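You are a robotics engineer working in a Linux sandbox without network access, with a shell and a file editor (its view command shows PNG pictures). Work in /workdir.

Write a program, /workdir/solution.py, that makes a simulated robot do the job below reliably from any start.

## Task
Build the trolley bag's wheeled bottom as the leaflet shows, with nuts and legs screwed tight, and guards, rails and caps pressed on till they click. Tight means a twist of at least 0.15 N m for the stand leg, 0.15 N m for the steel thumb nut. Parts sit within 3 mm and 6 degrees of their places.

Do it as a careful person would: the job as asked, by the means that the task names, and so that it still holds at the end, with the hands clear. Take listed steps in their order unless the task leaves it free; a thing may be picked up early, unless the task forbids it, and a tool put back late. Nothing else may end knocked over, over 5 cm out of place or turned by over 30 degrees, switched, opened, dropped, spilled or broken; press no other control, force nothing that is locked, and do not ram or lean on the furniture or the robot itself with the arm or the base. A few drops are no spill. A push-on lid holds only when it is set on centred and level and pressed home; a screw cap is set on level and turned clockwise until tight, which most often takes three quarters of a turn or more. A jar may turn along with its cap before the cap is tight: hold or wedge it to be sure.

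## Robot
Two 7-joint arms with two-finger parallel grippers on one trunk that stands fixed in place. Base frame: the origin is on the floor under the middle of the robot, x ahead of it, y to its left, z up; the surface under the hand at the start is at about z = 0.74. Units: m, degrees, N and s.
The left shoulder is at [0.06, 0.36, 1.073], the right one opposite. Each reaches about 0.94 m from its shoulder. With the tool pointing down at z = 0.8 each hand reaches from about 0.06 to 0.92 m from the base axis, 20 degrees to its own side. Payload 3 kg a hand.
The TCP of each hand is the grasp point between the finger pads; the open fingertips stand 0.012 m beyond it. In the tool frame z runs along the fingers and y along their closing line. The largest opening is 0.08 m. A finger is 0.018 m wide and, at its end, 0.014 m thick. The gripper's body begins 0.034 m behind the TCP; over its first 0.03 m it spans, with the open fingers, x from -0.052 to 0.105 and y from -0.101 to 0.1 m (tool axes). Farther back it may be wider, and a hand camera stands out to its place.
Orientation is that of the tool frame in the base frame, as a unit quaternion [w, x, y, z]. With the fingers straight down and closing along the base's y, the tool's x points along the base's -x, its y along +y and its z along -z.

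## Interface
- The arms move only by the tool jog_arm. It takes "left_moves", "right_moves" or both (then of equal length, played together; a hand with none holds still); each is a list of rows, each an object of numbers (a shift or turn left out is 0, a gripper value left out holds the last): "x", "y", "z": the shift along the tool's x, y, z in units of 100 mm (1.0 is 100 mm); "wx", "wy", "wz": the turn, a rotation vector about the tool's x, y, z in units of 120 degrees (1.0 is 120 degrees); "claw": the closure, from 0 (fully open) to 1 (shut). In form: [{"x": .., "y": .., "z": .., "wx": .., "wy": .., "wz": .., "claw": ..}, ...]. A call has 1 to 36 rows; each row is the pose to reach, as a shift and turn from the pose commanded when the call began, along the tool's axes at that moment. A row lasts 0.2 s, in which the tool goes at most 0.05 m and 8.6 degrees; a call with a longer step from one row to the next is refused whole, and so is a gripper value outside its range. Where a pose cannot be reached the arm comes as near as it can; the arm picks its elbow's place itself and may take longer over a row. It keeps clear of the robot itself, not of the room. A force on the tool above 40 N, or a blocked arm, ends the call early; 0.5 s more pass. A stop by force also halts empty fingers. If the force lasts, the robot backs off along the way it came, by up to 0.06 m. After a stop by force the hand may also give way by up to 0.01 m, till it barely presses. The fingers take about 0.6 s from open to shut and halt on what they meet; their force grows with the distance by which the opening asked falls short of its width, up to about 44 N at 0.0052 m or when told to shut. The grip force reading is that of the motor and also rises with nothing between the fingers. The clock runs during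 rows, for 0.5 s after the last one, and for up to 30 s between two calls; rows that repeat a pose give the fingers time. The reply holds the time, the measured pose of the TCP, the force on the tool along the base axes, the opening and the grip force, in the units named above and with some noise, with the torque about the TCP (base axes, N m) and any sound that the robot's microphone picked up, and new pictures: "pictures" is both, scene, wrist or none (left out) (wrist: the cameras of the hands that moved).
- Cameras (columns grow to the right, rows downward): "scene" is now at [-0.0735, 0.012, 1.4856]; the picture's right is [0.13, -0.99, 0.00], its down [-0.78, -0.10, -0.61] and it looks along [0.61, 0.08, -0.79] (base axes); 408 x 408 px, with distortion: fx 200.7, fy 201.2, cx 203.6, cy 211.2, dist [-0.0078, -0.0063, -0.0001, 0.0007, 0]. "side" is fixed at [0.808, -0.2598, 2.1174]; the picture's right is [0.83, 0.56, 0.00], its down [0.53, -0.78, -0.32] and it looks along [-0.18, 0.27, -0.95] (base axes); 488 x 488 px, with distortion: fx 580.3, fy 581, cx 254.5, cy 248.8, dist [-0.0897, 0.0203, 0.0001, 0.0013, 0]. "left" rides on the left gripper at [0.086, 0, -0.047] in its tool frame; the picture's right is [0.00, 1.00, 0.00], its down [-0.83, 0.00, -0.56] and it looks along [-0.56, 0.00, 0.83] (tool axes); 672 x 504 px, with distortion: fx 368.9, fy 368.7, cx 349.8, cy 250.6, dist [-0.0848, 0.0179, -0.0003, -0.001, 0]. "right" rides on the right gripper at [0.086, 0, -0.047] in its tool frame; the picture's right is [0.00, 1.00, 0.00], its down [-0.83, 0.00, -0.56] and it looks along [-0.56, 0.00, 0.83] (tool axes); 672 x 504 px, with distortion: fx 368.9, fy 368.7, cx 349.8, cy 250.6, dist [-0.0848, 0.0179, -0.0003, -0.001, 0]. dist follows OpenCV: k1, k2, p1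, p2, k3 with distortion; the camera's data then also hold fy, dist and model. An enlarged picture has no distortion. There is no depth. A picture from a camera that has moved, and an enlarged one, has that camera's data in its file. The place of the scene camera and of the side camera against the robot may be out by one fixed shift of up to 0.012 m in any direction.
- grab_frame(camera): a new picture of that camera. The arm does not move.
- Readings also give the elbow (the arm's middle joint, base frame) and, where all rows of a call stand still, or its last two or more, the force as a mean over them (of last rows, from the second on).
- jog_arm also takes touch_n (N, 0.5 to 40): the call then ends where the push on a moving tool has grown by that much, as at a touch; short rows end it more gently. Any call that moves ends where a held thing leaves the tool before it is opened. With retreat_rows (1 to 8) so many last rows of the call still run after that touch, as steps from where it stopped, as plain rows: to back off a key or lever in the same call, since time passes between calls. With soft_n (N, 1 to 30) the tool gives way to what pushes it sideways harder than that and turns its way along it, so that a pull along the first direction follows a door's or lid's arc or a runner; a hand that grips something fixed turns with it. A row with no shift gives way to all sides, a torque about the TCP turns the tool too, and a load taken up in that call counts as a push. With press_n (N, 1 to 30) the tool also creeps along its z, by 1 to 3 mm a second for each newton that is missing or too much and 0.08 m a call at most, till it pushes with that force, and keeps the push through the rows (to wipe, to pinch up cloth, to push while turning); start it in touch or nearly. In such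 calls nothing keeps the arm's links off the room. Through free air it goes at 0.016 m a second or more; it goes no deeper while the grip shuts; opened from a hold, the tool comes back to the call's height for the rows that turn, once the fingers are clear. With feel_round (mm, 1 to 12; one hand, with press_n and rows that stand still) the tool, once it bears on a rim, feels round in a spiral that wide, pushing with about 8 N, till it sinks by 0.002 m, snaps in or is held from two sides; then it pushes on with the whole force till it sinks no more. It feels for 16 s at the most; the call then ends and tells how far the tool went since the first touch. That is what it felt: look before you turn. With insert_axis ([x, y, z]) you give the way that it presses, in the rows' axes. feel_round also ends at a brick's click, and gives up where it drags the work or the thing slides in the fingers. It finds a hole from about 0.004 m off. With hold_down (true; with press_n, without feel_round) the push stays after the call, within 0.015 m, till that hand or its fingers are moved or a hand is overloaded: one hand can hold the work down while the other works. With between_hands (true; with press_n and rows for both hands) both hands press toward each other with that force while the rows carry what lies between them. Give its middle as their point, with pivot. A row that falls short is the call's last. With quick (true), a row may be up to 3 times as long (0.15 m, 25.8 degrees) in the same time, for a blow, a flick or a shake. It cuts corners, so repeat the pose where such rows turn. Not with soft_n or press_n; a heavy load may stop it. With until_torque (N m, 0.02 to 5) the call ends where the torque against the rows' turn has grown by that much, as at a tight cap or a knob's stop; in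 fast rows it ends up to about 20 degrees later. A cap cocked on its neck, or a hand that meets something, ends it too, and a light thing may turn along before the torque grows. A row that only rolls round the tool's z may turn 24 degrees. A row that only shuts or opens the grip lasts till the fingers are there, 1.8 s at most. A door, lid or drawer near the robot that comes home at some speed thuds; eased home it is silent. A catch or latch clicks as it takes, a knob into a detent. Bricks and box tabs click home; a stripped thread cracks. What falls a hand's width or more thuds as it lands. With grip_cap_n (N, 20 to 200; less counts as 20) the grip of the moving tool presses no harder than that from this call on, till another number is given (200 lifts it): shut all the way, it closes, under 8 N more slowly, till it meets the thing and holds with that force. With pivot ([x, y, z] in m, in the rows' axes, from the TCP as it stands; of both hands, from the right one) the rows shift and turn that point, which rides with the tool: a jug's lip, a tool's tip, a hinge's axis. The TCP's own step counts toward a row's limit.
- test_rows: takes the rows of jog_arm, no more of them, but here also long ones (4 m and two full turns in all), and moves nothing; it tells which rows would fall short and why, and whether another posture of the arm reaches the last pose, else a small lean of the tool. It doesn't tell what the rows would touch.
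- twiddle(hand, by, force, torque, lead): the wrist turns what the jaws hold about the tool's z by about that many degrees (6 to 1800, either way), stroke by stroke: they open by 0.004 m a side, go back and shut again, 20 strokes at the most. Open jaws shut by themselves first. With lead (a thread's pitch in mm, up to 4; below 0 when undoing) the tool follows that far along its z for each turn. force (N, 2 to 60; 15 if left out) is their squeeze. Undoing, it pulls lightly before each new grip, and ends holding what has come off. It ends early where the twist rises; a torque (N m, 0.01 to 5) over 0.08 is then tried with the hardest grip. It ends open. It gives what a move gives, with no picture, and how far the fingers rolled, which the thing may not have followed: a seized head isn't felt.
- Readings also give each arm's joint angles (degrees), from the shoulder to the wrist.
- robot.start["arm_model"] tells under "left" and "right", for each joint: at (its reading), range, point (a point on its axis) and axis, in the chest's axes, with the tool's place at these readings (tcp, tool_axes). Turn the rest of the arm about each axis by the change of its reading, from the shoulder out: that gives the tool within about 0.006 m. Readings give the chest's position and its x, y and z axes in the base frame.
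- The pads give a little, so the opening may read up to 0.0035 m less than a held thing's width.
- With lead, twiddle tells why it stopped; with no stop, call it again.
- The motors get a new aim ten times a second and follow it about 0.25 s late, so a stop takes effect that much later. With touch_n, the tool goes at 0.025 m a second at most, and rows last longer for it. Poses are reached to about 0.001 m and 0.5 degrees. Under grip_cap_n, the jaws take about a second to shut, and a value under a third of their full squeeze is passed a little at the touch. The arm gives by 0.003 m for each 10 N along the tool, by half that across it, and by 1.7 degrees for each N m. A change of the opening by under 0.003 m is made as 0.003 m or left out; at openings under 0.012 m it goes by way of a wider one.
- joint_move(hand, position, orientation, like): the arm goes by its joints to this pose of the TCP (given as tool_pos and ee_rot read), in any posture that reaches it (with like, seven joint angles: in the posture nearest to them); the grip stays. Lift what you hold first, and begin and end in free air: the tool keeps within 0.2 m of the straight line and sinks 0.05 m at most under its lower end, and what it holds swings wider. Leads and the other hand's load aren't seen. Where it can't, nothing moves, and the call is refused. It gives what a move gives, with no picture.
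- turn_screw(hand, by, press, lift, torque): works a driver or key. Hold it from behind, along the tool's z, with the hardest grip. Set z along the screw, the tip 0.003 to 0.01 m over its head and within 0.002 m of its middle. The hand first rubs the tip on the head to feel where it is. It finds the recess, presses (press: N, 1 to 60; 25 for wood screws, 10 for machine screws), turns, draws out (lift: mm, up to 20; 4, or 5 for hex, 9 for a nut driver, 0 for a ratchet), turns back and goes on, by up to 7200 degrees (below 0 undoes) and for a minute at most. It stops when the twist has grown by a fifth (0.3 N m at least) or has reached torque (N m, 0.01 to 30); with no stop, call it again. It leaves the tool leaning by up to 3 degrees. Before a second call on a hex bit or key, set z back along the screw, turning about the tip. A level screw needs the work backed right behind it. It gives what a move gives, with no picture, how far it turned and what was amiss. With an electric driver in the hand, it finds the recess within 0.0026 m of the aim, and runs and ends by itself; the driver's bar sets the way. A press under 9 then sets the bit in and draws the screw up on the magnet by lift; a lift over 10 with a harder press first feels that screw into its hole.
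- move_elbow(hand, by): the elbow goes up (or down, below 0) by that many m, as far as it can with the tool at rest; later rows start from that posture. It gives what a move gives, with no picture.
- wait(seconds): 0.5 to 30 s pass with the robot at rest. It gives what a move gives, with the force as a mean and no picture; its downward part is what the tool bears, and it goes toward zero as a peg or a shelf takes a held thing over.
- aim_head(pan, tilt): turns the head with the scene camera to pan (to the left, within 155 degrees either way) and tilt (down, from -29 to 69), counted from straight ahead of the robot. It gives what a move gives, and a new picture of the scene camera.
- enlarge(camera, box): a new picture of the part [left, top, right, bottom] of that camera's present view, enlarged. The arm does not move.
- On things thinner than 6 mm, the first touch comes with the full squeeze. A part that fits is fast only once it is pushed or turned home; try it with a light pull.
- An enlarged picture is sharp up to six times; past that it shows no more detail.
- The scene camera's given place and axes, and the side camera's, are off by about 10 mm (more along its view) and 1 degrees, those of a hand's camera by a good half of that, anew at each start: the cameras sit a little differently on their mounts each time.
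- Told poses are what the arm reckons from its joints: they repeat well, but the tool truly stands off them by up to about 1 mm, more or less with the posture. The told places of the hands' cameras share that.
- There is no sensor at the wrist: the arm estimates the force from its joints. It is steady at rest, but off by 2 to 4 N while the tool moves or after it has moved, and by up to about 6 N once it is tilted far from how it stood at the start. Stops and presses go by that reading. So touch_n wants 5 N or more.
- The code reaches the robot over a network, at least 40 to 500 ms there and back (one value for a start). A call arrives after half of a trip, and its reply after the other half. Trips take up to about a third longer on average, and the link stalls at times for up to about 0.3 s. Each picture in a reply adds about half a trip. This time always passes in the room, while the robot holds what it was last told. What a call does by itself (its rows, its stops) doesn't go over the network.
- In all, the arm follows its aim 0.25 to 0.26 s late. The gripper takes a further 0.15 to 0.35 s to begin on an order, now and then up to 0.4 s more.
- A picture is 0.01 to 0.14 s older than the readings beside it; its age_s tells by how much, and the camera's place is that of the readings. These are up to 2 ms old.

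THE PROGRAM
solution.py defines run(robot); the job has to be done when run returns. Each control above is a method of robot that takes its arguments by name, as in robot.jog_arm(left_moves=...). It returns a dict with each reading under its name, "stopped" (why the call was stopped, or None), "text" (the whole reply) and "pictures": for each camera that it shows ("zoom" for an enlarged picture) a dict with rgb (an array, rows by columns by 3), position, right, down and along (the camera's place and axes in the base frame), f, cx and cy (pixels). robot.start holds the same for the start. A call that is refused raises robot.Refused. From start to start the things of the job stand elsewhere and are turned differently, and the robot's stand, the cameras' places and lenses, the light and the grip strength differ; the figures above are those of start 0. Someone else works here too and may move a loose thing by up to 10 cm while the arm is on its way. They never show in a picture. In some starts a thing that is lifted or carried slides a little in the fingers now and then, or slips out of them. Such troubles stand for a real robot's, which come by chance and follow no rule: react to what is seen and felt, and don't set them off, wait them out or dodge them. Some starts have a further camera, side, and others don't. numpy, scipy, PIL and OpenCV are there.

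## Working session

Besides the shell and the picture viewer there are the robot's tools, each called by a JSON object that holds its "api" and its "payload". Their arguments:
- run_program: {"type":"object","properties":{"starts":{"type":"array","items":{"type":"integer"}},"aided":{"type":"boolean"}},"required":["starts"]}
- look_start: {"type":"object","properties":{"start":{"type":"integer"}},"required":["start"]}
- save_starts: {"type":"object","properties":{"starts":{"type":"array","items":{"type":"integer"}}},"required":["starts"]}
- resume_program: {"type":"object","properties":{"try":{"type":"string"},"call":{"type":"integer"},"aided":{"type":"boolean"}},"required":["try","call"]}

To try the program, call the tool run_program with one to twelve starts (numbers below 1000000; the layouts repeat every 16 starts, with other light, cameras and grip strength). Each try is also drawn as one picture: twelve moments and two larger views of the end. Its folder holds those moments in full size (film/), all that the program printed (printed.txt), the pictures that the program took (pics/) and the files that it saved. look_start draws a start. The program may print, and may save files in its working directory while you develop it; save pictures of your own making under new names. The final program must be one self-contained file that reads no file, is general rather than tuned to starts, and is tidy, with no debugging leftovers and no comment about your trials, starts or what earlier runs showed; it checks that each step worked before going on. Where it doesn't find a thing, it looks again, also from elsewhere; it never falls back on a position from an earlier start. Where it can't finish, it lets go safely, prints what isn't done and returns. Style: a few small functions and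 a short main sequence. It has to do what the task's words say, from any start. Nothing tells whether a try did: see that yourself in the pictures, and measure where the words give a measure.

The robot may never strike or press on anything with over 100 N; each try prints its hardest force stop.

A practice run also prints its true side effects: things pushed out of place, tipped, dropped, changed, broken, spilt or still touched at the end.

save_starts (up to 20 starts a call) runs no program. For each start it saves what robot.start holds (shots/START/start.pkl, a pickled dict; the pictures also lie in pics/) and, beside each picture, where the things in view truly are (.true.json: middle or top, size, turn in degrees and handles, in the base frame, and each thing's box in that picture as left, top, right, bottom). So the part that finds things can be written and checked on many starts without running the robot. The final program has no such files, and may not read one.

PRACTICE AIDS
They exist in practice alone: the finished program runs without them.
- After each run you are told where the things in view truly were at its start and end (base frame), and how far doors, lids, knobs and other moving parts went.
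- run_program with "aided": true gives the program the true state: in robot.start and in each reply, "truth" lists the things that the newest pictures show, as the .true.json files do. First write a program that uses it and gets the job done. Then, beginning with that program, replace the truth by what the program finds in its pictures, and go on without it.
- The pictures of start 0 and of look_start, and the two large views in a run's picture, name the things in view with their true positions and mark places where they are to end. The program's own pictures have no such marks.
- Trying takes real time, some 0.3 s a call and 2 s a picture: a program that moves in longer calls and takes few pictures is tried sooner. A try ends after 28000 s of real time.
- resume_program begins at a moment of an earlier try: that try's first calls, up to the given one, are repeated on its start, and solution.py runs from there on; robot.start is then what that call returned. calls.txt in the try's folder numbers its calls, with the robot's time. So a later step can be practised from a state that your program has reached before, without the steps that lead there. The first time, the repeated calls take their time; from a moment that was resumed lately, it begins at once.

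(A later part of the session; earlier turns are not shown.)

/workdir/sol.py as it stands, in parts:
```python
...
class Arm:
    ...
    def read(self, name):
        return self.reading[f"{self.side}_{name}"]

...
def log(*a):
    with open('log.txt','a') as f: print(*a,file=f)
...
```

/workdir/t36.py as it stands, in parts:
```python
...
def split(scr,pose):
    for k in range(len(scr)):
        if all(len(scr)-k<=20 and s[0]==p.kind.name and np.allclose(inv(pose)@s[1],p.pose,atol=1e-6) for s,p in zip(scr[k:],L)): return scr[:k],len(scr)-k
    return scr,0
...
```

```bash
cd /workdir; cat > t60.py <<'E'
import glob,collections,re
C=collections.Counter(); F=collections.Counter()
for f in sorted(glob.glob('runs/02[2-5]_*/log.txt')+glob.glob('runs/033_*/log.txt')):
    n=0; fresh=False
    for l in open(f):
        if l.startswith('STATE'): n=0
        if l.startswith('lowered'): fresh=True; low=l
        if l.startswith('TROUBLE'): fresh=False
        if l.startswith('gap') and fresh:
            fresh=False; w=l.split()[1]
            if w in('nut','leg'):
                z=float(re.findall(r'\[([-\d\. e,]+)\]',l)[0].split()[2]); F[w,round(z)]+=1
        if l.startswith('loose'): n+=1
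        if l.startswith('tight'): C[l.split()[1],n]+=1; n=0
print(sorted(C.items())); print(sorted(F.items()))
E
python3 t60.py
```

```text
[(('leg', 0), 22), (('leg', 1), 56), (('leg', 2), 5), (('nut', 0), 14), (('nut', 1), 99), (('nut', 2), 40), (('nut', 3), 8), (('nut', 4), 1), (('nut', 15), 1), (('nut', 28), 1)]
[(('leg', -2), 1), (('leg', 0), 2), (('leg', 1), 2), (('leg', 4), 23), (('leg', 5), 55), (('leg', 6), 3), (('nut', -5), 2), (('nut', -4), 1), (('nut', -1), 1), (('nut', 0), 5), (('nut', 1), 2), (('nut', 3), 1), (('nut', 4), 4), (('nut', 6), 3), (('nut', 7), 104), (('nut', 8), 56)]
```

```bash
cd /workdir; cat > t60.py <<'E'
import glob,collections,re
for f in sorted(glob.glob('runs/02[2-5]_*/log.txt')+glob.glob('runs/033_*/log.txt')):
    n=0; fresh=False; st=0
    for l in open(f):
        if l.startswith('STATE'): n=0; st=l.split()[1]
        if l.startswith('lowered'): fresh=True; low=l
        if l.startswith('TROUBLE'): fresh=False
        if l.startswith('gap') and fresh:
            fresh=False; w=l.split()[1]
            if w in('nut','leg'):
                z=float(re.findall(r'\[([-\d\. e,]+)\]',l)[0].split()[2])
                if z<(5 if w=='nut' else 3): print(f,st,w,z,l.strip()[-12:])
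        if l.startswith('loose'): n+=1
        if l.startswith('tight'):
            if n>3: print(f,st,'loose',n)
            n=0
E
python3 t60.py
```

```text
runs/022_start17/log.txt 14 leg -1.9 0.35 463.83]
runs/022_start20/log.txt 14 leg 1.2 0.2  636.42]
runs/022_start20/log.txt 15 leg 1.0 0.71 665.21]
runs/022_start27/log.txt 15 leg 0.4 0.14 535.6 ]
runs/024_start35/log.txt 15 leg -0.2 0.2  465.91]
runs/025_start0/log.txt 5 nut 4.1 0.24 423.16]
runs/025_start0/log.txt 5 nut 4.0 0.27 422.84]
runs/025_start0/log.txt 5 nut -4.4 0.58 303.72]
runs/025_start0/log.txt 5 nut -5.0 0.69 247.34]
runs/025_start13/log.txt 3 nut -0.2 0.69 403.11]
runs/025_start18/log.txt 4 nut -1.2 0.25 461.79]
runs/025_start21/log.txt 5 nut 0.1 0.75 350.26]
runs/025_start21/log.txt 5 loose 15
runs/025_start4/log.txt 2 nut 0.9 0.74 355.04]
runs/025_start4/log.txt 5 nut 3.5 0.26 428.69]
runs/025_start4/log.txt 5 nut 3.4 0.28 427.67]
runs/025_start4/log.txt 5 nut 4.5 0.25 430.5 ]
runs/025_start4/log.txt 5 nut -4.8 0.65 291.31]
runs/033_start101/log.txt 5 nut 0.8 0.68 387.22]
runs/033_start102/log.txt 4 nut -0.2 0.68 345.82]
runs/033_start105/log.txt 4 nut 0.3 0.75 356.12]
runs/033_start108/log.txt 4 loose 4
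runs/033_start108/log.txt 5 loose 28
runs/033_start111/log.txt 3 nut 0.5 0.65 417.92]
```

```bash
cd /workdir; N=1500 python3 t49.py 102:4 108:4 108:5;  R=025 N=900 python3 t49.py 13:3 21:5 4:2; grep -E "^(tight|loose)" runs/033_start108/log.txt | sed -n 8,50p | cut -c1-150 | tail -34 | awk 'NR%3==1'
```

```text
102:4 p128m(631,-257,752 t0 0.61) p129m(631,-257,752 t0 0.58) take INJ@p129 g-3 g12 p142H(731,-30,774 t162 0.72) p144m(730,-30,776 t21 0.66) p145m(730,-30,775 t20 0.58) take l8 g0 tight g1
108:4 p106m(641,-422,744 t0 0.68) p107m(640,-422,744 t0 0.58) take T:missed the part g-3 g2 p120m(583,-408,745 t0 0.7) p121m(582,-408,745 t0 0.57) take INJ@p121 g-2 g-3 p136H(654,-226,760 t89 0.54) p138H(655,-226,759 t89 0.56) p140m(654,-226,760 t89 0.47) p141m(655,-226,759 t88 0.53) take l0 p144m(587,-104,781 t92 0.5) p146m(588,-103,780 t92 0.57) take l-1 p149m(546,22,772 t0 0.65) p151m(544,22,774 t0 0.61) take l0 T:wrong way up g10 g-1 p167m(709,-296,759 t35 0.67) p168m(709,-296,760 t41 0.61) take l7 g8 g6 g5 g4 g5 g3 g2 g1 loose g1 loose g0 g1 loose g0 loose g0 tight g0
108:5 p210m(551,19,772 t173 0.66) p211m(551,19,772 t173 0.67) take INJ@p211 g0 g-2 p224m(576,17,772 t0 0.67) p226m(575,17,774 t0 0.61) take l0 T:wrong way up g0 g-2 p242m(576,16,772 t172 0.68) p243m(576,16,772 t172 0.67) take l2 p246m(546,15,781 t89 0.6) p247m(546,15,780 t90 0.57) take l0 p250m(552,17,772 t0 0.68) p251m(552,17,773 t0 0.58) take l7 g8 g6 g5 g4 g2 g1 loose g0 loose g0 loose g0 loose g0 loose g0 loose g0 loose g0 loose g0 loose g0 loose g0 loose g0 loose T:not get tight g-1 g0 loose g0 loose g0 loose g0 loose g0 loose g0 loose g0 loose g0 loose g0 loose g0 loose g0 loose g0 loose g0 loose g0 loose g0 loose T:not get tight g0 g1 loose g0 tight g0
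13:3 p158m(468,-365,752 t0 6.6) p159m(468,-365,753 t0 6.3) take INJ@p159 g-1 g0 p172m(507,-138,745 t0 6.1) p173m(507,-139,745 t0 6.8) take l0 g0 loose g0 loose g1 g0 loose g0 loose g0 g1 loose g1 g0 loose g0 loose g0 loose g1 g0 loose g0 g1 loose g0 g1 loose g0 loose g0 loose g0 loose g1 g0 loose T:not get tight g1 g0 loose g0 g1 loose g0 loose g0 loose g0 loose g0 loose g0 loose g0 loose g0 loose g0 loose g1 g0 loose g0 loose g0 g1 loose g1 g0 loose g1 g0 loose T:not get tight g1 g0 loose g0 g1 loose g0 loose g1 g0 loose g1 loose g1 g0 loose g0 g1 loose g1 loose g1 loose g1 loose g0 loose g1 g0 loose g1 g0 loose g0 loose g0 g1 loose T:not get tight g1 g0 loose g0 g1 loose g1 g0 loose g1 g0 loose g0 loose g0 loose g0 g1 loose g0 loose g0 loose g0 loose g0 loose g0 loose g1 g0 loose g0 loose g0 g1 loose T:not get tight g-1 g1 g0 loose g0 loose g0 g1 loose g0 g1 loose g0 g1 loose g0 loose g0 lo
21:5 T:where it was g-2 g0 T:where it was g-2 g1 T:where it was g0 g1 p253m(602,128,772 t0 7.6) p255m(601,128,774 t0 5.6) take INJ@p255 g-2 g0 p270m(606,130,773 t0 8.1) p272m(604,129,775 t0 4.6) take l0 g0 g1 loose g0 loose g1 g0 loose g0 g1 loose g0 g1 loose g0 loose g1 g0 loose g0 loose g0 loose g0 loose g0 g1 g0 loose g0 loose g0 loose g0 g1 loose g0 T:not get tight g1 g0 loose g0 tight g1
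4:2 p152m(551,-508,744 t0 8.2) p153m(550,-509,745 t0 5.0) take INJ@p153 g1 g0 p166m(648,-123,772 t0 7.8) p168m(647,-124,773 t0 6.4) take l-1 g1 loose g0 loose g-1 g0 loose g0 loose g0 loose g-1 g0 loose g0 g1 loose g0 loose g0 loose g0 loose g0 loose g0 loose g0 loose g0 loose g-1 g0 loose T:not get tight g1 g0 g1 loose g0 loose g0 loose g-1 g0 loose g-1 g0 loose g-1 g0 loose g0 loose g-1 g0 loose g0 loose g0 loose g0 loose g0 loose g-1 g0 loose g-1 g0 loose g0 loose T:not get tight g-1 g0 loose g-1 g0 loose g0 loose g0 loose g0 loose g0 loose g0 loose g0 loose g0 loose g-1 g0 loose g0 loose g0 loose g0 g1 loose g0 g1 loose g0 loose T:not get tight g0 g-1 g0 loose g0 loose g0 loose g0 loose g0 loose g-1 g0 loose g-1 g0 loose g0 loose g0 loose g0 loose g-1 g0 loose g-1 g0 loose g0 loose g0 g1 loose g1 loose T:not get tight g1 g0 loose g1 loose g0 g1 loose g0 loose g0 loose g-1 g0 loose g0 loo
loose nut 0 0 0 -0.0 -16/45 -18/45 -21/45 -13/45 -23/45 -18/45 -17/45 -22/45 -15/45 -17/45 -8/45 -12/45 -21/45 -19/45 -21/45
loose nut 0 0 0 0.1 17/39 6/41 13/44 2/46 11/46 8/48 -4/48 -16/46 -6/45 -16/44 -19/39 -9/39 15/39 27/41 0/44
loose nut 0 0 0 -0.0 8/39 18/39 21/41 11/44 11/46 6/46 6/48 -3/46 -1/46 -14/45 -14/42 -24/39 2/39 24/39 22/42
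loose nut 0 0 0 0.0 -7/39 7/39 14/39 14/44 3/45 18/46 7/46 -3/46 -7/46 0/46 -10/44 -33/41 -6/39 14/39 21/39
loose nut 0 0 0 0.3 -23/46 -10/46 -21/46 -20/44 -29/41 -26/39 1/39 -2/39 3/41 6/44 0/46 -28/46 -11/48 -13/46 -9/46 -30/44 -31/42 -28/39 10/39 7/39
loose nut 0 0 0 0.1 -14/46 -12/46 -21/46 -31/45 -29/44 -47/39 2/39 9/39 14/41 -1/44 -1/45 8/46 -2/48 -8/46 -14/46 -14/45 -10/44 -31/39 -10/39 4/39
loose nut 0 0 0 0.1 -3/46 -10/48 -11/46 -28/45 -30/44 -17/39 -9/39 -6/39 12/39 1/44 13/45 5/46 1/46 -5/46 -9/46 -24/46 -25/44 -22/41 -17/39 -2/39
loose nut 0 0 0 0.2 -2/46 0/46 -10/46 -14/46 -34/44 -26/42 -41/39 -13/39 10/39 16/41 -4/44 8/46 -8/46 -10/48 -20/46 -6/46 0/45 -23/42 -37/39 -7/39
loose nut 0 0 0 0.1 -3/46 2/46 -6/46 -26/46 -19/45 -25/42 -42/39 -5/39 15/39 22/41 1/44 5/46 6/48 -3/48 -11/48 0/46 -12/46 -16/44 -31/39 -2/39
loose nut 0 0 0 -0.0 -15/42 -23/39 -2/39 20/39 23/41 22/44 5/46 -5/48 5/48 -3/48 -11/46 -9/46 -14/44 -35/39 -9/39
tight leg 0 0 1 1.4 12/58 26/58 29/58 24/59 17/59 13/58 -1/58 11/58 26/58 20/58 17/59 15/59 11/60 14/59 4/58 11/58 9/58 15/58 21/58 13/60 19/60 16/58 
tight leg 0 1 0 0.3 16/58 36/58 21/58 4/58 2/55 12/56 14/56 9/56 33/56 18/58 14/58
```

```bash
cd /workdir; awk '/^STATE 5/,/^STATE 6/' runs/033_start108/log.txt | grep -E "^(plan|tight|loose|TROUBLE)" | cut -c1-200 | sed -n '1,12p;30,40p'; awk '/^STATE 4/,/^STATE 5/' runs/033_start108/log.txt | grep -E "^(plan|tight|loose|TROUBLE)" | cut -c1-200 | tail -7; cat runs/033_start108/printed.txt | tail -5; ls runs/033_start108 | grep -v "^p[0-9]"
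```

```text
plan left False [-27.  43.  -0.] [ 14. -40.  -0.] [-92.  -2.  12.] 90 1.2000000000000002 0 False
TROUBLE injected drop
plan right True [22. -0.  0.] [29. -0.  0.] [ -13. -108.    5.] 0 0 45 False
TROUBLE the nut slides over its thread, so it is the wrong way up
plan left False [-25.  42.  -0.] [ 14. -40.  -0.] [-96.  -2.  12.] 90 2.4 0 False
plan left False [-166.  -29.    0.] [-136.   60.    0.] [-86.   0.   0.] 0 1.2000000000000002 0 False
plan left True [-35.  -0.   0.] [14. -0.  0.] [ -13. -108.    5.] 0 0 45 False
loose nut 0 0 0 -0.0 -16/45 -18/45 -21/45 -13/45 -23/45 -18/45 -17/45 -22/45 -15/45 -17/45 -8/45 -12/45 -21/45 -19/45 -21/45
loose nut 0 0 0 0.1 27/41 14/44 3/45 5/46 -2/46 -9/48 -6/46 -18/46 -20/44 -26/41 1/39 12/39 21/39 -4/42 9/45
loose nut 0 0 0 0.0 23/39 21/42 13/44 2/46 8/46 -5/48 5/46 -8/46 -7/44 -12/42 -17/39 9/39 17/39 18/41 15/44
loose nut 0 0 0 0.1 17/39 6/41 13/44 2/46 11/46 8/48 -4/48 -16/46 -6/45 -16/44 -19/39 -9/39 15/39 27/41 0/44
loose nut 0 0 0 0.0 4/39 25/41 13/44 2/45 5/46 -2/46 -4/48 -14/46 -10/45 -7/44 -20/41 -8/39 16/39 31/39 11/42
loose nut 0 0 0 0.2 -2/46 0/46 -10/46 -14/46 -34/44 -26/42 -41/39 -13/39 10/39 16/41 -4/44 8/46 -8/46 -10/48 -20/46 -6/46 0/45 -23/42 -37/39 -7/39
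loose nut 0 0 0 0.3 -20/46 -7/46 -11/46 -14/46 -7/44 -29/41 -7/39 10/39 17/39 26/41 17/44 22/46 -9/46 -10/48 -7/46 -19/46 -12/45 -26/42 -44/39 -14/39
loose nut 0 0 0 0.2 1/46 -1/48 -2/46 -2/46 7/44 -6/42 -19/39 -11/39 16/39 7/41 9/44 11/46 -17/48 -12/48 -18/48 -34/46 -17/45 -12/44 -24/39 5/39
loose nut 0 0 0 0.1 -3/46 2/46 -6/46 -26/46 -19/45 -25/42 -42/39 -5/39 15/39 22/41 1/44 5/46 6/48 -3/48 -11/48 0/46 -12/46 -16/44 -31/39 -2/39
loose nut 0 0 0 0.1 3/46 4/46 -11/46 -11/46 -9/45 -17/42 -15/39 4/39 2/39 8/41 2/44 -10/46 -5/46 -9/46 -10/46 -11/46 -27/45 -17/44 -29/39 -18/39
loose nut 0 0 0 0.2 10/46 -3/46 -12/46 -7/46 -9/45 -14/44 -36/39 -4/39 3/39 17/41 3/44 10/45 7/46 0/48 -4/48 -20/46 -23/46 -32/44 -40/41 -25/39
TROUBLE the nut does not get tight
loose nut 0 0 0 -0.0 -15/42 -23/39 -2/39 20/39 23/41 22/44 5/46 -5/48 5/48 -3/48 -11/46 -9/46 -14/44 -35/39 -9/39
tight nut 0 1 0 -0.0 -9/44 -20/39 -11/39 12/39 32/39 6/44 12/45
TROUBLE the nut slides over its thread, so it is the wrong way up
plan right True [ 18. -25.   0.] [194.  10.   0.] [  87. -108.    5.] 0 0 45 False
loose nut 0 0 0 0.2 5/45 -1/45 -1/45 0/45 -6/45 -14/45 -4/45 4/45 5/45 10/45 4/45 -2/45 -2/44 -10/44 4/44
loose nut 0 0 0 -0.6 10/39 9/39 8/39 -1/39 9/39 4/39 0/39 -12/39 -9/39 -1/39 1/39 6/39 15/39 13/39 2/39
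loose nut 0 0 0 -0.1 9/42 2/42 -5/42 5/42 -1/42 -15/42 0/42 10/42 -1/42 -1/42 7/42 -9/42 -3/41 1/41 -1/41
loose nut 0 0 0 0.1 -17/46 -1/46 -17/46 -4/46 -12/44 -12/41 -8/39 24/39 20/39 18/39 26/39 8/39 11/41 14/44 14/46
tight nut 0 1 0 0.3 19/41 39/44 14/46
Trying again: injected drop.
Trying again: injected drop.
Trying again: injected drop.
Trying again: injected drop.
Trying again: injected drop.
calls.txt
film
film.png
log.txt
obs.pkl
pics
printed.txt
solution.py
state_0.pkl
state_1.pkl
state_10.pkl
state_11.pkl
state_12.pkl
state_13.pkl
state_14.pkl
state_15.pkl
state_16.pkl
state_17.pkl
state_18.pkl
state_19.pkl
state_2.pkl
state_3.pkl
state_4.pkl
state_5.pkl
state_6.pkl
state_7.pkl
state_8.pkl
state_9.pkl
truth.pkl
```

```bash
cd /workdir; awk '/^STATE 4/,/^STATE 5/' runs/033_start102/log.txt | grep -E "^(plan|tight|loose|TROUBLE|gap|lowered)" | cut -c1-200 | tail -7; cat > t61.py <<'E'
import glob,re,numpy as np,collections
C=collections.Counter()
for f in sorted(glob.glob('runs/02[2-5]_*/log.txt')+glob.glob('runs/033_*/log.txt')):
    st=0; up=False
    for l in open(f):
        if l.startswith('STATE'): st=l.split()[1]
        if l.startswith('loose'):
            d=np.array([[int(a) for a in w.split('/')] for w in l.split()[6:]]); o=d[:,1]
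            rise=(o-np.minimum.accumulate(o)).max()
            C[f[5:-8],st,int(rise)]+=1
print(collections.Counter(k[2] for k in C.elements()))
print([(k,n) for k,n in C.items() if k[2]>=2])
E
python3 t61.py
```

```text
gap nut [ 0.1 -0.2 12.1] [ 0.  -0.1 -0. ] [  0.25 445.85]
plan right True [-7. -5. 21.] [28. -0.  0.] [  87. -108.    5.] 0 0 60 False
lowered [-0.2  0.1  8.3]
gap nut [-0.1 -0.2 -0.2] [-0.1  0.2 -0. ] [  0.68 345.82]
gap nut [-0.  -0.2  0.5] [-0.2  0.6  0. ] [  0.64 409.19]
tight nut 1 0 0 0.4 22/39 23/39 39/39 22/39 28/39 16/39 22/39 30/39 34/39 31/39 17/39 30/39 51/39
gap nut [0.1 0.1 1. ] [ 0.2  0.5 -0. ] [  0.66 399.47]
Counter({0: 645, 9: 23, 7: 5, 1: 3, 3: 2, 2: 2})
[(('022_start26', '2', 3), 1), (('024_start33', '5', 3), 1), (('033_start108', '4', 7), 1), (('033_start108', '5', 7), 4), (('033_start108', '5', 9), 23), (('033_start110', '5', 2), 1), (('033_start114', '5', 2), 1)]
```

```bash
cd /workdir; cat > t61.py <<'E'
import glob,re,numpy as np,collections
rows=[]
for f in sorted(glob.glob('runs/02[2-5]_*/log.txt')+glob.glob('runs/033_*/log.txt')):
    L=open(f).read().split('\n'); st=0
    for i,l in enumerate(L):
        if l.startswith('STATE'): st=l.split()[1]
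        if l.startswith(('loose','tight')):
            d=np.array([[int(a) for a in w.split('/')] for w in l.split()[6:]])
            J=[x for x in L[max(0,i-120):i] if x.startswith('   .')][-len(d)-3:]
            tq=[float(x.split(']')[3].split()[0]) for x in J]
            rows.append((f[5:-8],st,l.split()[0],l.split()[1],''.join(l.split()[2:5]),d[:,0].mean()/100,d[-6:,0].mean()/100,tq[:3],len(d),np.ptp(d[:,1]),J[2].split()[2]))
lo=[r for r in rows if r[2]=='loose' and r[9]<2]
m=np.array([r[5] for r in lo]); b=np.array([r[7] for r in lo])
print(len(lo),m.mean(),m.std(),np.percentile(m,[0,1,5,50,95,99,100]),[np.corrcoef(m,b[:,k])[0,1].round(2) for k in range(3)],b.std(0),b.mean(0))
print(collections.Counter((r[3],r[4]) for r in rows if r[2]=='tight'))
for r in rows:
    if r[2]=='tight' and r[4]=='100': print(r[0],r[1],r[3],round(r[5],2),round(r[6],2),r[7],r[8],r[9],r[10])
E
python3 t61.py
```

```text
542 0.05488677736777368 0.09382497789756479 [-0.2236     -0.17906    -0.11055333  0.05858333  0.19098333  0.23171167
  0.254     ] [np.float64(0.79), np.float64(0.8), np.float64(0.8)] [0.12763003 0.12551614 0.12605698] [0.08313653 0.07402214 0.07416974]
Counter({('nut', '010'): 87, ('leg', '100'): 53, ('nut', '100'): 42, ('leg', '010'): 22, ('nut', '110'): 15, ('nut', '001'): 14, ('leg', '110'): 6, ('nut', '011'): 3, ('nut', '101'): 2, ('leg', '001'): 2, ('nut', '111'): 1})
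022_start17 2 nut 0.29 0.32 [0.2, 0.21, 0.23] 9 0 r
022_start17 4 nut 0.32 0.31 [0.14, 0.04, 0.04] 9 9 r
022_start17 5 nut 0.32 0.33 [0.16, 0.04, 0.09] 8 9 r
022_start18 2 nut 0.16 0.32 [0.19, 0.18, 0.16] 19 6 l
022_start18 14 leg 0.16 0.34 [-0.02, -0.02, -0.02] 14 0 r
022_start18 15 leg 0.64 0.64 [0.3, 0.18, 0.24] 3 0 l
022_start19 2 nut 0.32 0.34 [0.19, 0.17, 0.15] 7 0 l
022_start19 4 nut 0.31 0.31 [0.28, 0.24, 0.14] 6 6 r
022_start19 5 nut 0.34 0.34 [0.15, 0.15, 0.17] 6 0 r
022_start19 14 leg 0.21 0.32 [0.09, -0.03, -0.05] 13 0 l
022_start19 15 leg 0.23 0.3 [0.07, 0.04, 0.03] 10 0 l
022_start20 14 leg 0.46 0.46 [-0.04, 0.05, -0.05] 4 2 r
022_start20 15 leg 0.42 0.42 [0.14, 0.12, 0.0] 5 2 r
022_start21 3 nut 0.3 0.31 [0.08, 0.13, 0.05] 9 10 l
022_start21 14 leg 0.33 0.33 [-0.03, 0.02, -0.08] 6 1 r
022_start23 3 nut 0.3 0.31 [0.13, 0.17, 0.06] 9 8 l
022_start27 14 leg 0.31 0.3 [-0.04, -0.04, -0.03] 8 3 r
022_start30 14 leg 0.4 0.4 [0.16, -0.07, 0.14] 5 2 l
022_start30 15 leg 0.36 0.38 [-0.05, -0.11, -0.01] 7 0 l
022_start31 3 nut 0.31 0.34 [0.18, 0.23, 0.19] 8 0 r
022_start31 4 nut 0.38 0.38 [0.19, 0.18, 0.17] 5 0 r
022_start31 5 nut 0.25 0.32 [0.19, 0.18, 0.18] 18 0 r
022_start31 14 leg 0.36 0.36 [-0.05, 0.03, 0.04] 6 0 l
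022_start31 15 leg 0.38 0.38 [0.08, -0.06, 0.1] 5 0 l
024_start32 15 leg 0.41 0.41 [0.14, 0.1, 0.15] 5 0 l
024_start33 14 leg 0.33 0.38 [-0.06, -0.05, -0.07] 7 0 r
024_start33 15 leg 0.38 0.38 [0.0, -0.03, -0.02] 5 0 l
024_start34 3 nut 0.64 0.64 [0.29, 0.0, -0.06] 3 1 r
024_start34 4 nut 0.39 0.39 [0.31, 0.46, 0.36] 6 6 r
024_start34 5 nut 0.6 0.6 [0.22, 0.14, 0.3] 4 1 r
024_start34 14 leg 0.37 0.37 [-0.03, -0.14, -0.03] 6 2 l
024_start35 14 leg 0.26 0.34 [0.11, 0.3, 0.29] 10 0 l
024_start36 15 leg 0.29 0.32 [-0.11, -0.08, -0.09] 7 0 l
024_start37 15 leg 0.17 0.3 [-0.03, -0.05, -0.03] 13 3 r
024_start38 2 nut 0.61 0.61 [0.16, 0.3, 0.11] 3 0 l
024_start39 2 nut 0.33 0.33 [0.24, 0.23, 0.24] 6 0 l
024_start39 3 nut 0.33 0.33 [0.29, 0.2, 0.19] 6 8 l
024_start39 4 nut 0.31 0.3 [0.27, 0.14, 0.28] 7 8 r
024_start39 5 nut 0.29 0.33 [0.23, 0.19, 0.19] 11 0 r
024_start39 14 leg 0.28 0.32 [0.17, 0.13, 0.14] 8 1 l
024_start39 15 leg 0.25 0.33 [0.21, 0.2, 0.2] 13 0 l
024_start40 3 nut 0.3 0.3 [0.25, 0.08, 0.08] 6 3 r
024_start40 5 nut 0.25 0.3 [0.05, 0.09, 0.07] 15 10 r
024_start40 14 leg 0.28 0.3 [0.13, 0.06, 0.08] 7 0 l
024_start40 15 leg 0.27 0.34 [0.06, 0.04, 0.04] 10 0 l
024_start41 2 nut 0.21 0.34 [0.02, 0.05, 0.01] 14 3 r
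024_start41 3 nut 0.22 0.3 [0.17, 0.21, 0.21] 17 8 r
024_start41 4 nut 0.25 0.34 [0.0, -0.03, -0.06] 11 2 r
024_start41 14 leg 0.18 0.32 [-0.08, 0.08, 0.07] 11 0 r
024_start41 15 leg 0.34 0.38 [-0.02, -0.01, -0.03] 7 0 l
024_start42 5 nut 0.31 0.31 [0.21, -0.03, 0.09] 7 3 r
024_start42 15 leg 0.62 0.62 [0.21, 0.32, 0.19] 3 0 r
024_start43 14 leg 0.35 0.35 [0.04, -0.01, 0.04] 6 0 r
025_start0 14 leg 0.29 0.32 [-0.15, -0.18, -0.16] 9 0 l
025_start13 15 leg 0.48 0.48 [0.31, 0.37, 0.14] 4 3 l
025_start17 5 nut 0.33 0.33 [0.14, 0.15, 0.14] 6 3 r
025_start17 14 leg 0.49 0.49 [0.25, 0.25, 0.22] 4 0 r
025_start17 15 leg 0.34 0.34 [0.19, 0.21, 0.2] 6 0 r
025_start18 15 leg 0.26 0.3 [0.37, 0.33, 0.33] 18 1 l
025_start19 4 nut 0.53 0.53 [0.25, 0.2, 0.19] 4 3 r
025_start19 14 leg 0.2 0.34 [0.1, 0.17, 0.15] 16 0 l
025_start19 15 leg 0.34 0.34 [0.1, 0.1, 0.08] 8 0 l
025_start21 14 leg 0.17 0.31 [0.0, 0.0, 0.05] 13 1 r
025_start23 3 nut 0.48 0.48 [0.28, 0.3, 0.26] 5 0 l
025_start23 14 leg 0.2 0.32 [0.16, 0.18, 0.17] 16 0 l
025_start26 5 nut 0.38 0.38 [0.34, 0.4, 0.32] 5 2 l
025_start26 14 leg 0.33 0.33 [0.1, 0.04, 0.04] 6 3 r
025_start26 15 leg 0.38 0.38 [0.0, 0.08, 0.02] 6 0 r
025_start4 14 leg 0.43 0.43 [0.15, 0.16, 0.17] 5 0 r
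025_start6 15 leg 0.46 0.46 [0.16, 0.19, 0.35] 5 3 r
025_start9 14 leg 0.27 0.31 [0.17, 0.14, 0.16] 8 0 l
025_start9 15 leg 0.56 0.56 [0.14, 0.11, 0.21] 4 2 l
033_start101 2 nut 0.44 0.44 [0.22, 0.21, 0.23] 5 0 l
033_start101 3 nut 0.28 0.3 [0.19, 0.18, 0.21] 9 0 l
033_start101 14 leg 0.27 0.3 [0.13, 0.11, 0.13] 8 0 l
033_start102 4 nut 0.28 0.32 [0.26, 0.26, 0.25] 13 0 r
033_start102 5 nut 0.44 0.44 [0.2, 0.2, 0.16] 5 0 r
033_start102 14 leg 0.56 0.56 [0.12, 0.02, -0.06] 4 1 l
033_start103 5 nut 0.24 0.37 [0.04, -0.17, -0.14] 10 7 r
033_start105 2 nut 0.42 0.42 [0.1, 0.1, 0.24] 5 0 r
033_start105 5 nut 0.32 0.32 [0.08, 0.21, 0.18] 6 7 r
033_start105 14 leg 0.31 0.32 [0.34, 0.32, 0.34] 7 0 l
033_start105 15 leg 0.85 0.85 [0.19, 0.19, 0.19] 3 0 l
033_start107 4 nut 0.27 0.31 [-0.04, -0.05, -0.05] 7 1 r
033_start107 14 leg 0.31 0.31 [-0.12, -0.09, -0.35] 6 3 r
033_start107 15 leg 0.32 0.36 [-0.18, -0.18, -0.18] 7 0 r
033_start110 3 nut 0.46 0.46 [0.05, 0.09, 0.18] 4 3 r
033_start110 14 leg 0.55 0.55 [0.09, 0.14, 0.09] 4 1 r
033_start110 15 leg 0.31 0.31 [0.03, 0.01, 0.0] 6 2 l
033_start111 14 leg 0.53 0.53 [-0.15, -0.03, -0.09] 4 1 l
033_start112 3 nut 0.45 0.45 [0.33, 0.37, 0.38] 4 0 r
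033_start112 4 nut 0.33 0.33 [0.19, 0.29, 0.18] 6 7 r
033_start112 5 nut 0.36 0.36 [0.29, 0.31, 0.31] 6 0 r
033_start112 14 leg 0.35 0.35 [0.2, 0.14, 0.12] 6 3 l
033_start114 15 leg 0.25 0.31 [-0.24, -0.36, -0.41] 12 0 r
```

```bash
cd /workdir; N=420 python3 t49.py 101:11 101:17 102:6 102:15 102:17 102:19 103:8 105:19 107:5 107:8 107:17 110:4 110:17 112:8 112:15 112:17; cat cases.py | head -40; cat t56.py t58.py t59.py
```

```text
101:11 p827m(513,121,774 t0 0.73) c(sinf f0.4 n0) T:to its place g0 g2 p840m(513,121,773 t0 0.71) c(sinf f2.1 n0) T:to its place g8 g5 p855m(513,121,773 t0 0.72) c(sinf f3.1 n0) T:to its place g0 p870m(514,122,775 t172 0.38) T:it was seen g0 g2 p885m(511,123,772 t0 0.75) c(sinf f2.6 n0) T:to its place g5 g4 p900m(511,123,771 t0 0.76) c(sinf f3.0 n0) T:to its place
101:17 p1042m(628,299,768 t59 0.81) c(sinf f0.3 n0) T:to its place g-1 g10 p1055m(628,298,768 t60 0.79) c(sinf f0.3 n0) T:to its place g0 g20 p1070m(628,299,768 t60 0.79) c(sinf f0.7 n0) T:to its place g2 p1085m(628,299,768 t60 0.8) c(sinf f1.2 n0) T:to its place g1 g4 p1100m(628,299,768 t60 0.79) c(sinf f1.3 n0) T:to its place g-4 g19 p1115m(628,299,764 t58 0.57) c(sinf f2.9 n0) T:to its place
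102:6 p209m(847,-137,757 t0 0.85) p210m(846,-137,758 t0 0.87) take l5 p213m(650,117,769 t0 0.94) c(sinf f0.6 n0) T:to its place g1 g14 p226m(650,117,769 t0 0.94) c(sinf f1.5 n0) T:to its place g0 g15 p241m(650,117,769 t0 0.94) c(sinf f1.5 n0) T:to its place g17 g12 p256m(650,116,769 t0 0.94) c(sinf f2.3 n0) T:to its place g2 g14 p271m(650,117,769 t0 0.94) c(sinf f1.7 n0) T:to its place g1 g15 p286m(650,117,769 t0 0.94) c(s
102:15 p527m(637,189,781 t92 0.72) c(sinf f1.9 n0) T:to its place g2 g-1 p540m(637,189,782 t92 0.69) c(sinf f2.4 n0) T:to its place g0 p555m(637,189,780 t91 0.69) c(sinf f3.2 n0) T:to its place g-1 g2 p570m(637,189,781 t91 0.67) c(sinf f4.3 n0) T:to its place g1 g-1 p585m(637,189,781 t92 0.68) c(sinf f4.6 n0) T:to its place g0 p600m(637,189,781 t92 0.7) c(sinf f4.5 n0) T:to its place
102:17 p609m(803,292,762 t80 0.74) c(sinf f1.8 n0) T:to its place g2 g1 p622m(803,292,762 t80 0.73) c(sinf f2.1 n0) T:to its place g-2 g2 p637m(803,292,762 t80 0.74) c(sinf f2.4 n0) T:to its place g-2 g0 p652m(804,292,762 t80 0.74) c(sinf f2.3 n0) T:to its place g2 g-1 p667m(804,292,762 t80 0.72) c(sinf f2.8 n0) T:to its place g-3 g2 p682m(804,292,762 t80 0.73) c(sinf f3.2 n0) T:to its place
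102:19 p703m(740,303,754 t11 0.86) c(sinf f1.8 n0) T:to its place g-2 g2 p716m(740,304,754 t10 0.84) c(sinf f2.2 n0) T:to its place g-1 g-4 p731m(740,304,754 t11 0.84) c(sinf f1.9 n0) T:to its place g1 g-1 p746m(740,303,754 t11 0.84) c(sinf f3.3 n0) T:to its place g-2 g1 p761m(740,303,754 t11 0.84) c(sinf f3.1 n0) T:to its place g-2 g16 p776m(739,303,754 t11 0.85) c(sinf f2.7 n0) T:to its place
103:8 T:to be seen g-2 g1 p325m(744,-31,749 t8 0.54) p326m(744,-31,750 t8 0.51) take l0 T:in the fingers g3 g-1 p342m(741,-34,757 t83 0.53) p343m(744,-32,750 t9 0.53) p345m(744,-33,751 t98 0.47) c(sinf f3.4 n0) T:to its place g12 g-1 p360m(744,-32,748 t8 0.57) p362m(744,-32,751 t98 0.47) c(sinf f3.0 n0) T:to its place g-2 g0 p377m(742,-33,762 t89 0.52) p379m(744,-32,752 t99 0.5) c(sinf f3.3 n0) T:to its place g2 p394m(742,
105:19 p917m(501,254,754 t169 0.81) p918m(501,254,755 t169 0.82) take l0 T:to the place g-2 g16 p931m(502,254,755 t169 0.82) p932m(502,254,754 t169 0.82) take l3 T:to the place g-1 g18 p947m(505,249,753 t169 0.81) p948m(505,249,754 t169 0.78) take l0 p951m(381,294,774 t90 0.63) T:to the place g0 g-4 p967m(381,294,774 t90 0.63) T:to the place g-2 g16 p983m(381,294,773 t90 0.63) T:to the place g0 g18 p999m(381,294,774 t90 0.6
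107:5 p165m(512,-230,745 t172 0.63) c(s9.4 f5.0 n394) T:to its place g-2 p178m(512,-230,744 t173 0.61) c(sinf f5.7 n0) T:to its place g-1 p193m(361,-81,769 t116 0.14) T:it was seen g-2 g0 p208m(512,-230,744 t173 0.64) c(s9.8 f5.9 n413) T:to its place g-2 g-3 p223H(613,-239,802 t98 0.23) p225H(566,-200,837 t99 0.26) p227H(646,-166,838 t110 0.2) p229H(512,-230,747 t167 0.66) p231m(512,-230,744 t0 0.61) p233m(512,-231,745 t0 
107:8 p274m(688,-108,747 t92 0.58) c(sinf f1.9 n0) T:to its place g0 p287H(690,-104,750 t108 0.51) p289H(669,-115,769 t82 0.23) p291H(632,62,792 t118 0.18) p293H(604,-214,850 t73 0.15) p295H(631,57,830 t66 0.15) p297m(688,-108,747 t92 0.58) c(sinf f2.0 n0) T:to its place g-4 g1 p312m(688,-108,747 t92 0.58) c(sinf f2.3 n0) T:to its place g1 g0 p327m(688,-108,747 t92 0.6) c(sinf f2.8 n0) T:to its place g-3 g0 p342m(688,-107,
107:17 T:to be seen g1 g-2 p542H(613,61,850 t40 0.18) p544H(590,54,792 t36 0.29) T:to be seen g21 g0 p559H(612,28,801 t2 0) p561H(635,87,800 t7 0.18) T:to be seen g2 g-2 p576H(612,28,801 t1 0) p578H(605,74,817 t14 0.25) T:to be seen g0 g-1 p593H(594,28,831 t21 0.32) p595H(590,54,793 t35 0.27) T:to be seen g20 g0 p610H(612,28,800 t7 0) p612H(593,86,822 t11 0.21) T:to be seen
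110:4 p164m(496,-491,752 t29 0.59) p165m(496,-491,751 t31 0.55) take INJ@p165 g-3 g9 p178m(602,-379,758 t88 0.54) p179m(602,-378,758 t89 0.51) take l1 p182m(591,-88,777 t88 0.35) T:it was seen g-2 g5 p197m(553,-395,758 t89 0.57) p198m(551,-395,760 t90 0.43) T:to the part g-3 g2 p213m(321,211,756 t85 0.18) T:it was seen g-3 g9 p228H(627,-392,752 t49 0) p230H(672,-370,834 t131 0.2) p232H(589,-249,810 t102 0.16) p234H(572,-23
110:17 p713m(766,160,760 t59 0.74) c(sinf f0.2 n0) T:to its place g0 g-2 p726m(766,160,760 t58 0.76) c(sinf f0.2 n0) T:to its place g-2 g-1 p741m(766,160,760 t59 0.75) c(sinf f0.6 n0) T:to its place g3 g1 p756m(766,160,760 t59 0.75) c(sinf f1.4 n0) T:to its place g0 g-2 p771m(766,160,760 t59 0.76) c(sinf f1.4 n0) T:to its place g-3 g-1 p786m(766,160,761 t59 0.74) c(sinf f2.8 n0) T:to its place
112:8 p310m(467,631,779 t82 0.15) T:it was seen g-1 g1 p323m(466,631,780 t97 0.14) T:it was seen g1 g-1 p338H(664,115,784 t178 0.54) p340H(641,248,858 t107 0.22) p342H(659,-29,779 t31 0.59) p344m(664,114,781 t0 0.78) p346m(664,115,781 t92 0.51) p348m(666,114,783 t100 0.34) T:it was seen g-1 g2 p363m(658,-29,779 t34 0.59) p365m(659,-30,780 t34 0.67) take INJ@p365 g0 p380H(588,8,791 t145 0.65) p382m(588,8,791 t146 0.71) p384
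112:15 p530m(448,332,775 t0 0.71) p531m(448,332,775 t0 0.64) take INJ@p531 g3 g1 p544H(463,84,758 t102 0.5) p546H(458,91,754 t87 0.47) p548H(467,84,752 t98 0.49) p550H(615,-2,836 t86 0.31) p552H(486,246,810 t92 0.29) p554m(457,91,759 t90 0.45) c(sinf f2.4 n0) T:to its place g0 g-1 p569H(457,86,757 t95 0.4) p571H(457,90,757 t93 0.42) p573H(467,92,771 t104 0.47) p575H(526,-4,836 t8 0.25) p577H(655,29,812 t127 0.26) p579H(350,
112:17 p649m(691,332,777 t0 0.68) p650m(691,332,776 t0 0.67) take INJ@p650 g-2 g4 p663H(789,104,761 t103 0.77) p665m(791,103,760 t60 0.84) c(sinf f0.3 n0) T:to its place g-1 g19 p680m(790,103,760 t60 0.83) c(sinf f0.7 n0) T:to its place g3 g1 p695m(791,103,760 t59 0.82) c(sinf f1.3 n0) T:to its place g-2 g4 p710m(791,104,761 t60 0.83) c(sinf f1.3 n0) T:to its place g0 g18 p725m(791,103,760 t59 0.81) c(sinf f2.9 n0) T:to its
from sol import *
import sol,pickle
sol.log=lambda *a:None; sol.record=lambda *a:None
class R: start={}
# run,state,kind,truth middle,picture range
CASES=[('4',4,'nut',(463,-485,752),(702,703)),('4',7,'rail',(691,-233,768),(890,891)),('8',11,'cap',(535,3,777),(281,282)),
('8',19,'guard',(656,236,762),(553,554)),('9',17,'wheel',(507,-96,765),(752,753)),('18',6,'kick plate',(627,-150,780),(293,303)),
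('9',0,'cradle',(525,237,783),(19,29)),('13',0,'cradle',(690,129,786),(19,29)),('17',0,'cradle',(708,189,798),(19,29)),('18',0,'cradle',(576,192,777),(19,29)),
('19',0,'cradle',(735,183,780),(24,34)),('23',0,'cradle',(678,282,783),(19,29)),('0',0,'cradle',(651,393,771),(19,29)),('4',0,'cradle',(690,180,774),(19,29)),('6',0,'cradle',(834,392,772),(19,29)),
('9',5,'nut',(597,-201,765),(230,250)),('13',5,'nut',(675,-234,768),(780,800)),('4',4,'nut',(726,-381,765),(691,701)),
('21',8,'rail',(652,100,780),(415,416)),('23',8,'rail',(476,41,747),(244,245)),('0',9,'handle',(495,20,771),(329,330)),('18',5,'nut',(615,-105,780),(259,272)),('6',8,'rail',(640,-20,775),(309,319))]
_obs={}
def load(run,st,kind,P,rng):
    run=f'025_start{run}' if run.isdigit() else run; P=np.array(P)*MM
    arms,b=restore(pickle.load(open(f'runs/{run}/state_{st}.pkl','rb')),R)
    bases={vs[0][0]:pose for what,name,pose,vs in _obs.setdefault(run,None) or observations(run) if what=='base'}
    k=[n for n in bases if n<=rng[1]]; b.put_base(bases[max(k)])
    vs=[]
    for n in range(rng[0],rng[1]+1):
        v=revive(run,n); uv=v.project(P[None])[0]; d=norm(P-v.eye)
        r=np.ptp(KINDS[kind].shape.corners,axis=0).max()*.4*369/d
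        if (uv>r).all() and (uv<np.array([672,504])-r).all() and not v.screens[0][0].hides(apply(inv(v.screens[0][1]),P[None]),apply(inv(v.screens[0][1]),v.eye),.012)[0]: vs.append(v)
    vs.sort(key=lambda v:norm(P-v.eye))
    vs=[vs[0],next(v for v in vs[1:] if angle(v.eye-P,vs[0].eye-P)>12)]
    return arms,b,KINDS[kind],P,vs
def crop(v,P,R,items,txt,S=260):
    c=v.project(P[None])[0].astype(int); r=int(R*369/norm(P-v.eye))+2; sc=S/(2*r)
    rgb=(255*(v.rgb[...,::-1]/255.)**.7).astype(np.uint8)
    im=cv2.resize(np.pad(rgb,((400,400),(400,400),(0,0)))[c[1]+400-r:c[1]+400+r,c[0]+400-r:c[0]+400+r],(S,S),interpolation=cv2.INTER_CUBIC)
    for sh,T in items:
        for q in (v.outline(sh,T)[1]-c+r+.5)*sc: cv2.circle(im,(int(q[0]*16),int(q[1]*16)),9,(0,255,255),-1,cv2.LINE_AA,4)
    cv2.putText(im,txt,(4,14),0,.45,(0,255,0)); return im
def sheet(ims,c=6):
    while len(ims)%c: ims.append(ims[0]*0)
    cv2.imwrite('v/a.png',np.vstack([np.hstack(ims[k:k+c]) for k in range(0,len(ims),c)]))
from cases import *
import sys,time
L=[]; sol.log=lambda *a:L.append(a)
def setup(e):
    k,c,base,loose,T=e; arms,b=restore(pickle.load(open(f'runs/025_start{c[0]}/state_{c[1]}.pkl','rb')),R); b.base=base
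    b.loose=[Part(KINDS[n],S) for n,S in loose]; kind=KINDS[c[2]]
    if k in (19,22): T=T@about(RAIL.middle,turn('x',180))
    if kind.name=='nut' and T[2,2]<0: T=T@about(NUT.middle,turn('x',180))
    p=Part(kind,settled(kind,T)); b.loose.append(p); return arms,b,p,leaflet()[c[1]]
if __name__=='__main__':
  for e in pickle.load(open('poses.pkl','rb')):
    if sys.argv[1:] and str(e[0]) not in sys.argv[1:]: continue
    arms,b,p,seat=setup(e); t=time.time(); L.clear()
    m=Planner(arms,b,p).next_move(p.pose,b.base@seat.pose)
    print(e[0],e[1][:3],'tilt',round(tilt(p.kind,p.pose)),*L[-1][1:8],*((m.arm.side[0],m.final,m.grasp.width,m.arm.angles(p.pose@m.spin@m.grasp.tool).round(),round(tilt(p.kind,m.goal)),(m.goal[:3,3]*1e3).round(),m.relay and m.relay.width) if m else ()),round(time.time()-t),flush=True)
from cases import *
from t56 import setup
import sys
ims=[]
for e in pickle.load(open('poses.pkl','rb')):
    if str(e[0]) not in sys.argv[1:]: continue
    arms,b,p,seat=setup(e); _,_,kind,P,vs=load(*e[1])
    ims.append(crop(vs[0],p.middle,0.08,[(p.shape,p.pose)],str(e[0]),330))
    h=b.heights(); i,j=cells(p.middle); w=h[i-60:i+60,j-60:j+60][::-1,::-1]
    ims.append(cv2.resize(cv2.applyColorMap(np.uint8(((w-TABLE)/0.06).clip(0,1)*255),cv2.COLORMAP_TURBO),(330,330),interpolation=cv2.INTER_NEAREST))
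sheet(ims,4)
from cases import *
from t56 import setup
import sys
for e in pickle.load(open('poses.pkl','rb')):
    if str(e[0]) not in sys.argv[1:]: continue
    arms,b,p,seat=setup(e); P=Planner(arms,b,p); picks=P.costs(p.pose@P.spins); start=picks.min((0,1))
    st=P.stands(); poses=np.concatenate(st); C=P.costs(poses).min((0,1))
    def d(g):
        t=P.grasps[g].tool; return (P.grasps[g].width,round(float(np.degrees(np.arctan2(t[1,2],-t[2,2])))),*(t[:3,3]*1e3).round().astype(int).tolist())
    print(e[0],len(st),'start',[d(g) for g in np.flatnonzero(start<np.inf)])
    print('set',[d(g) for g in np.flatnonzero(C<np.inf) if P.grasps[g].rough and abs(d(g)[1])>25])
```

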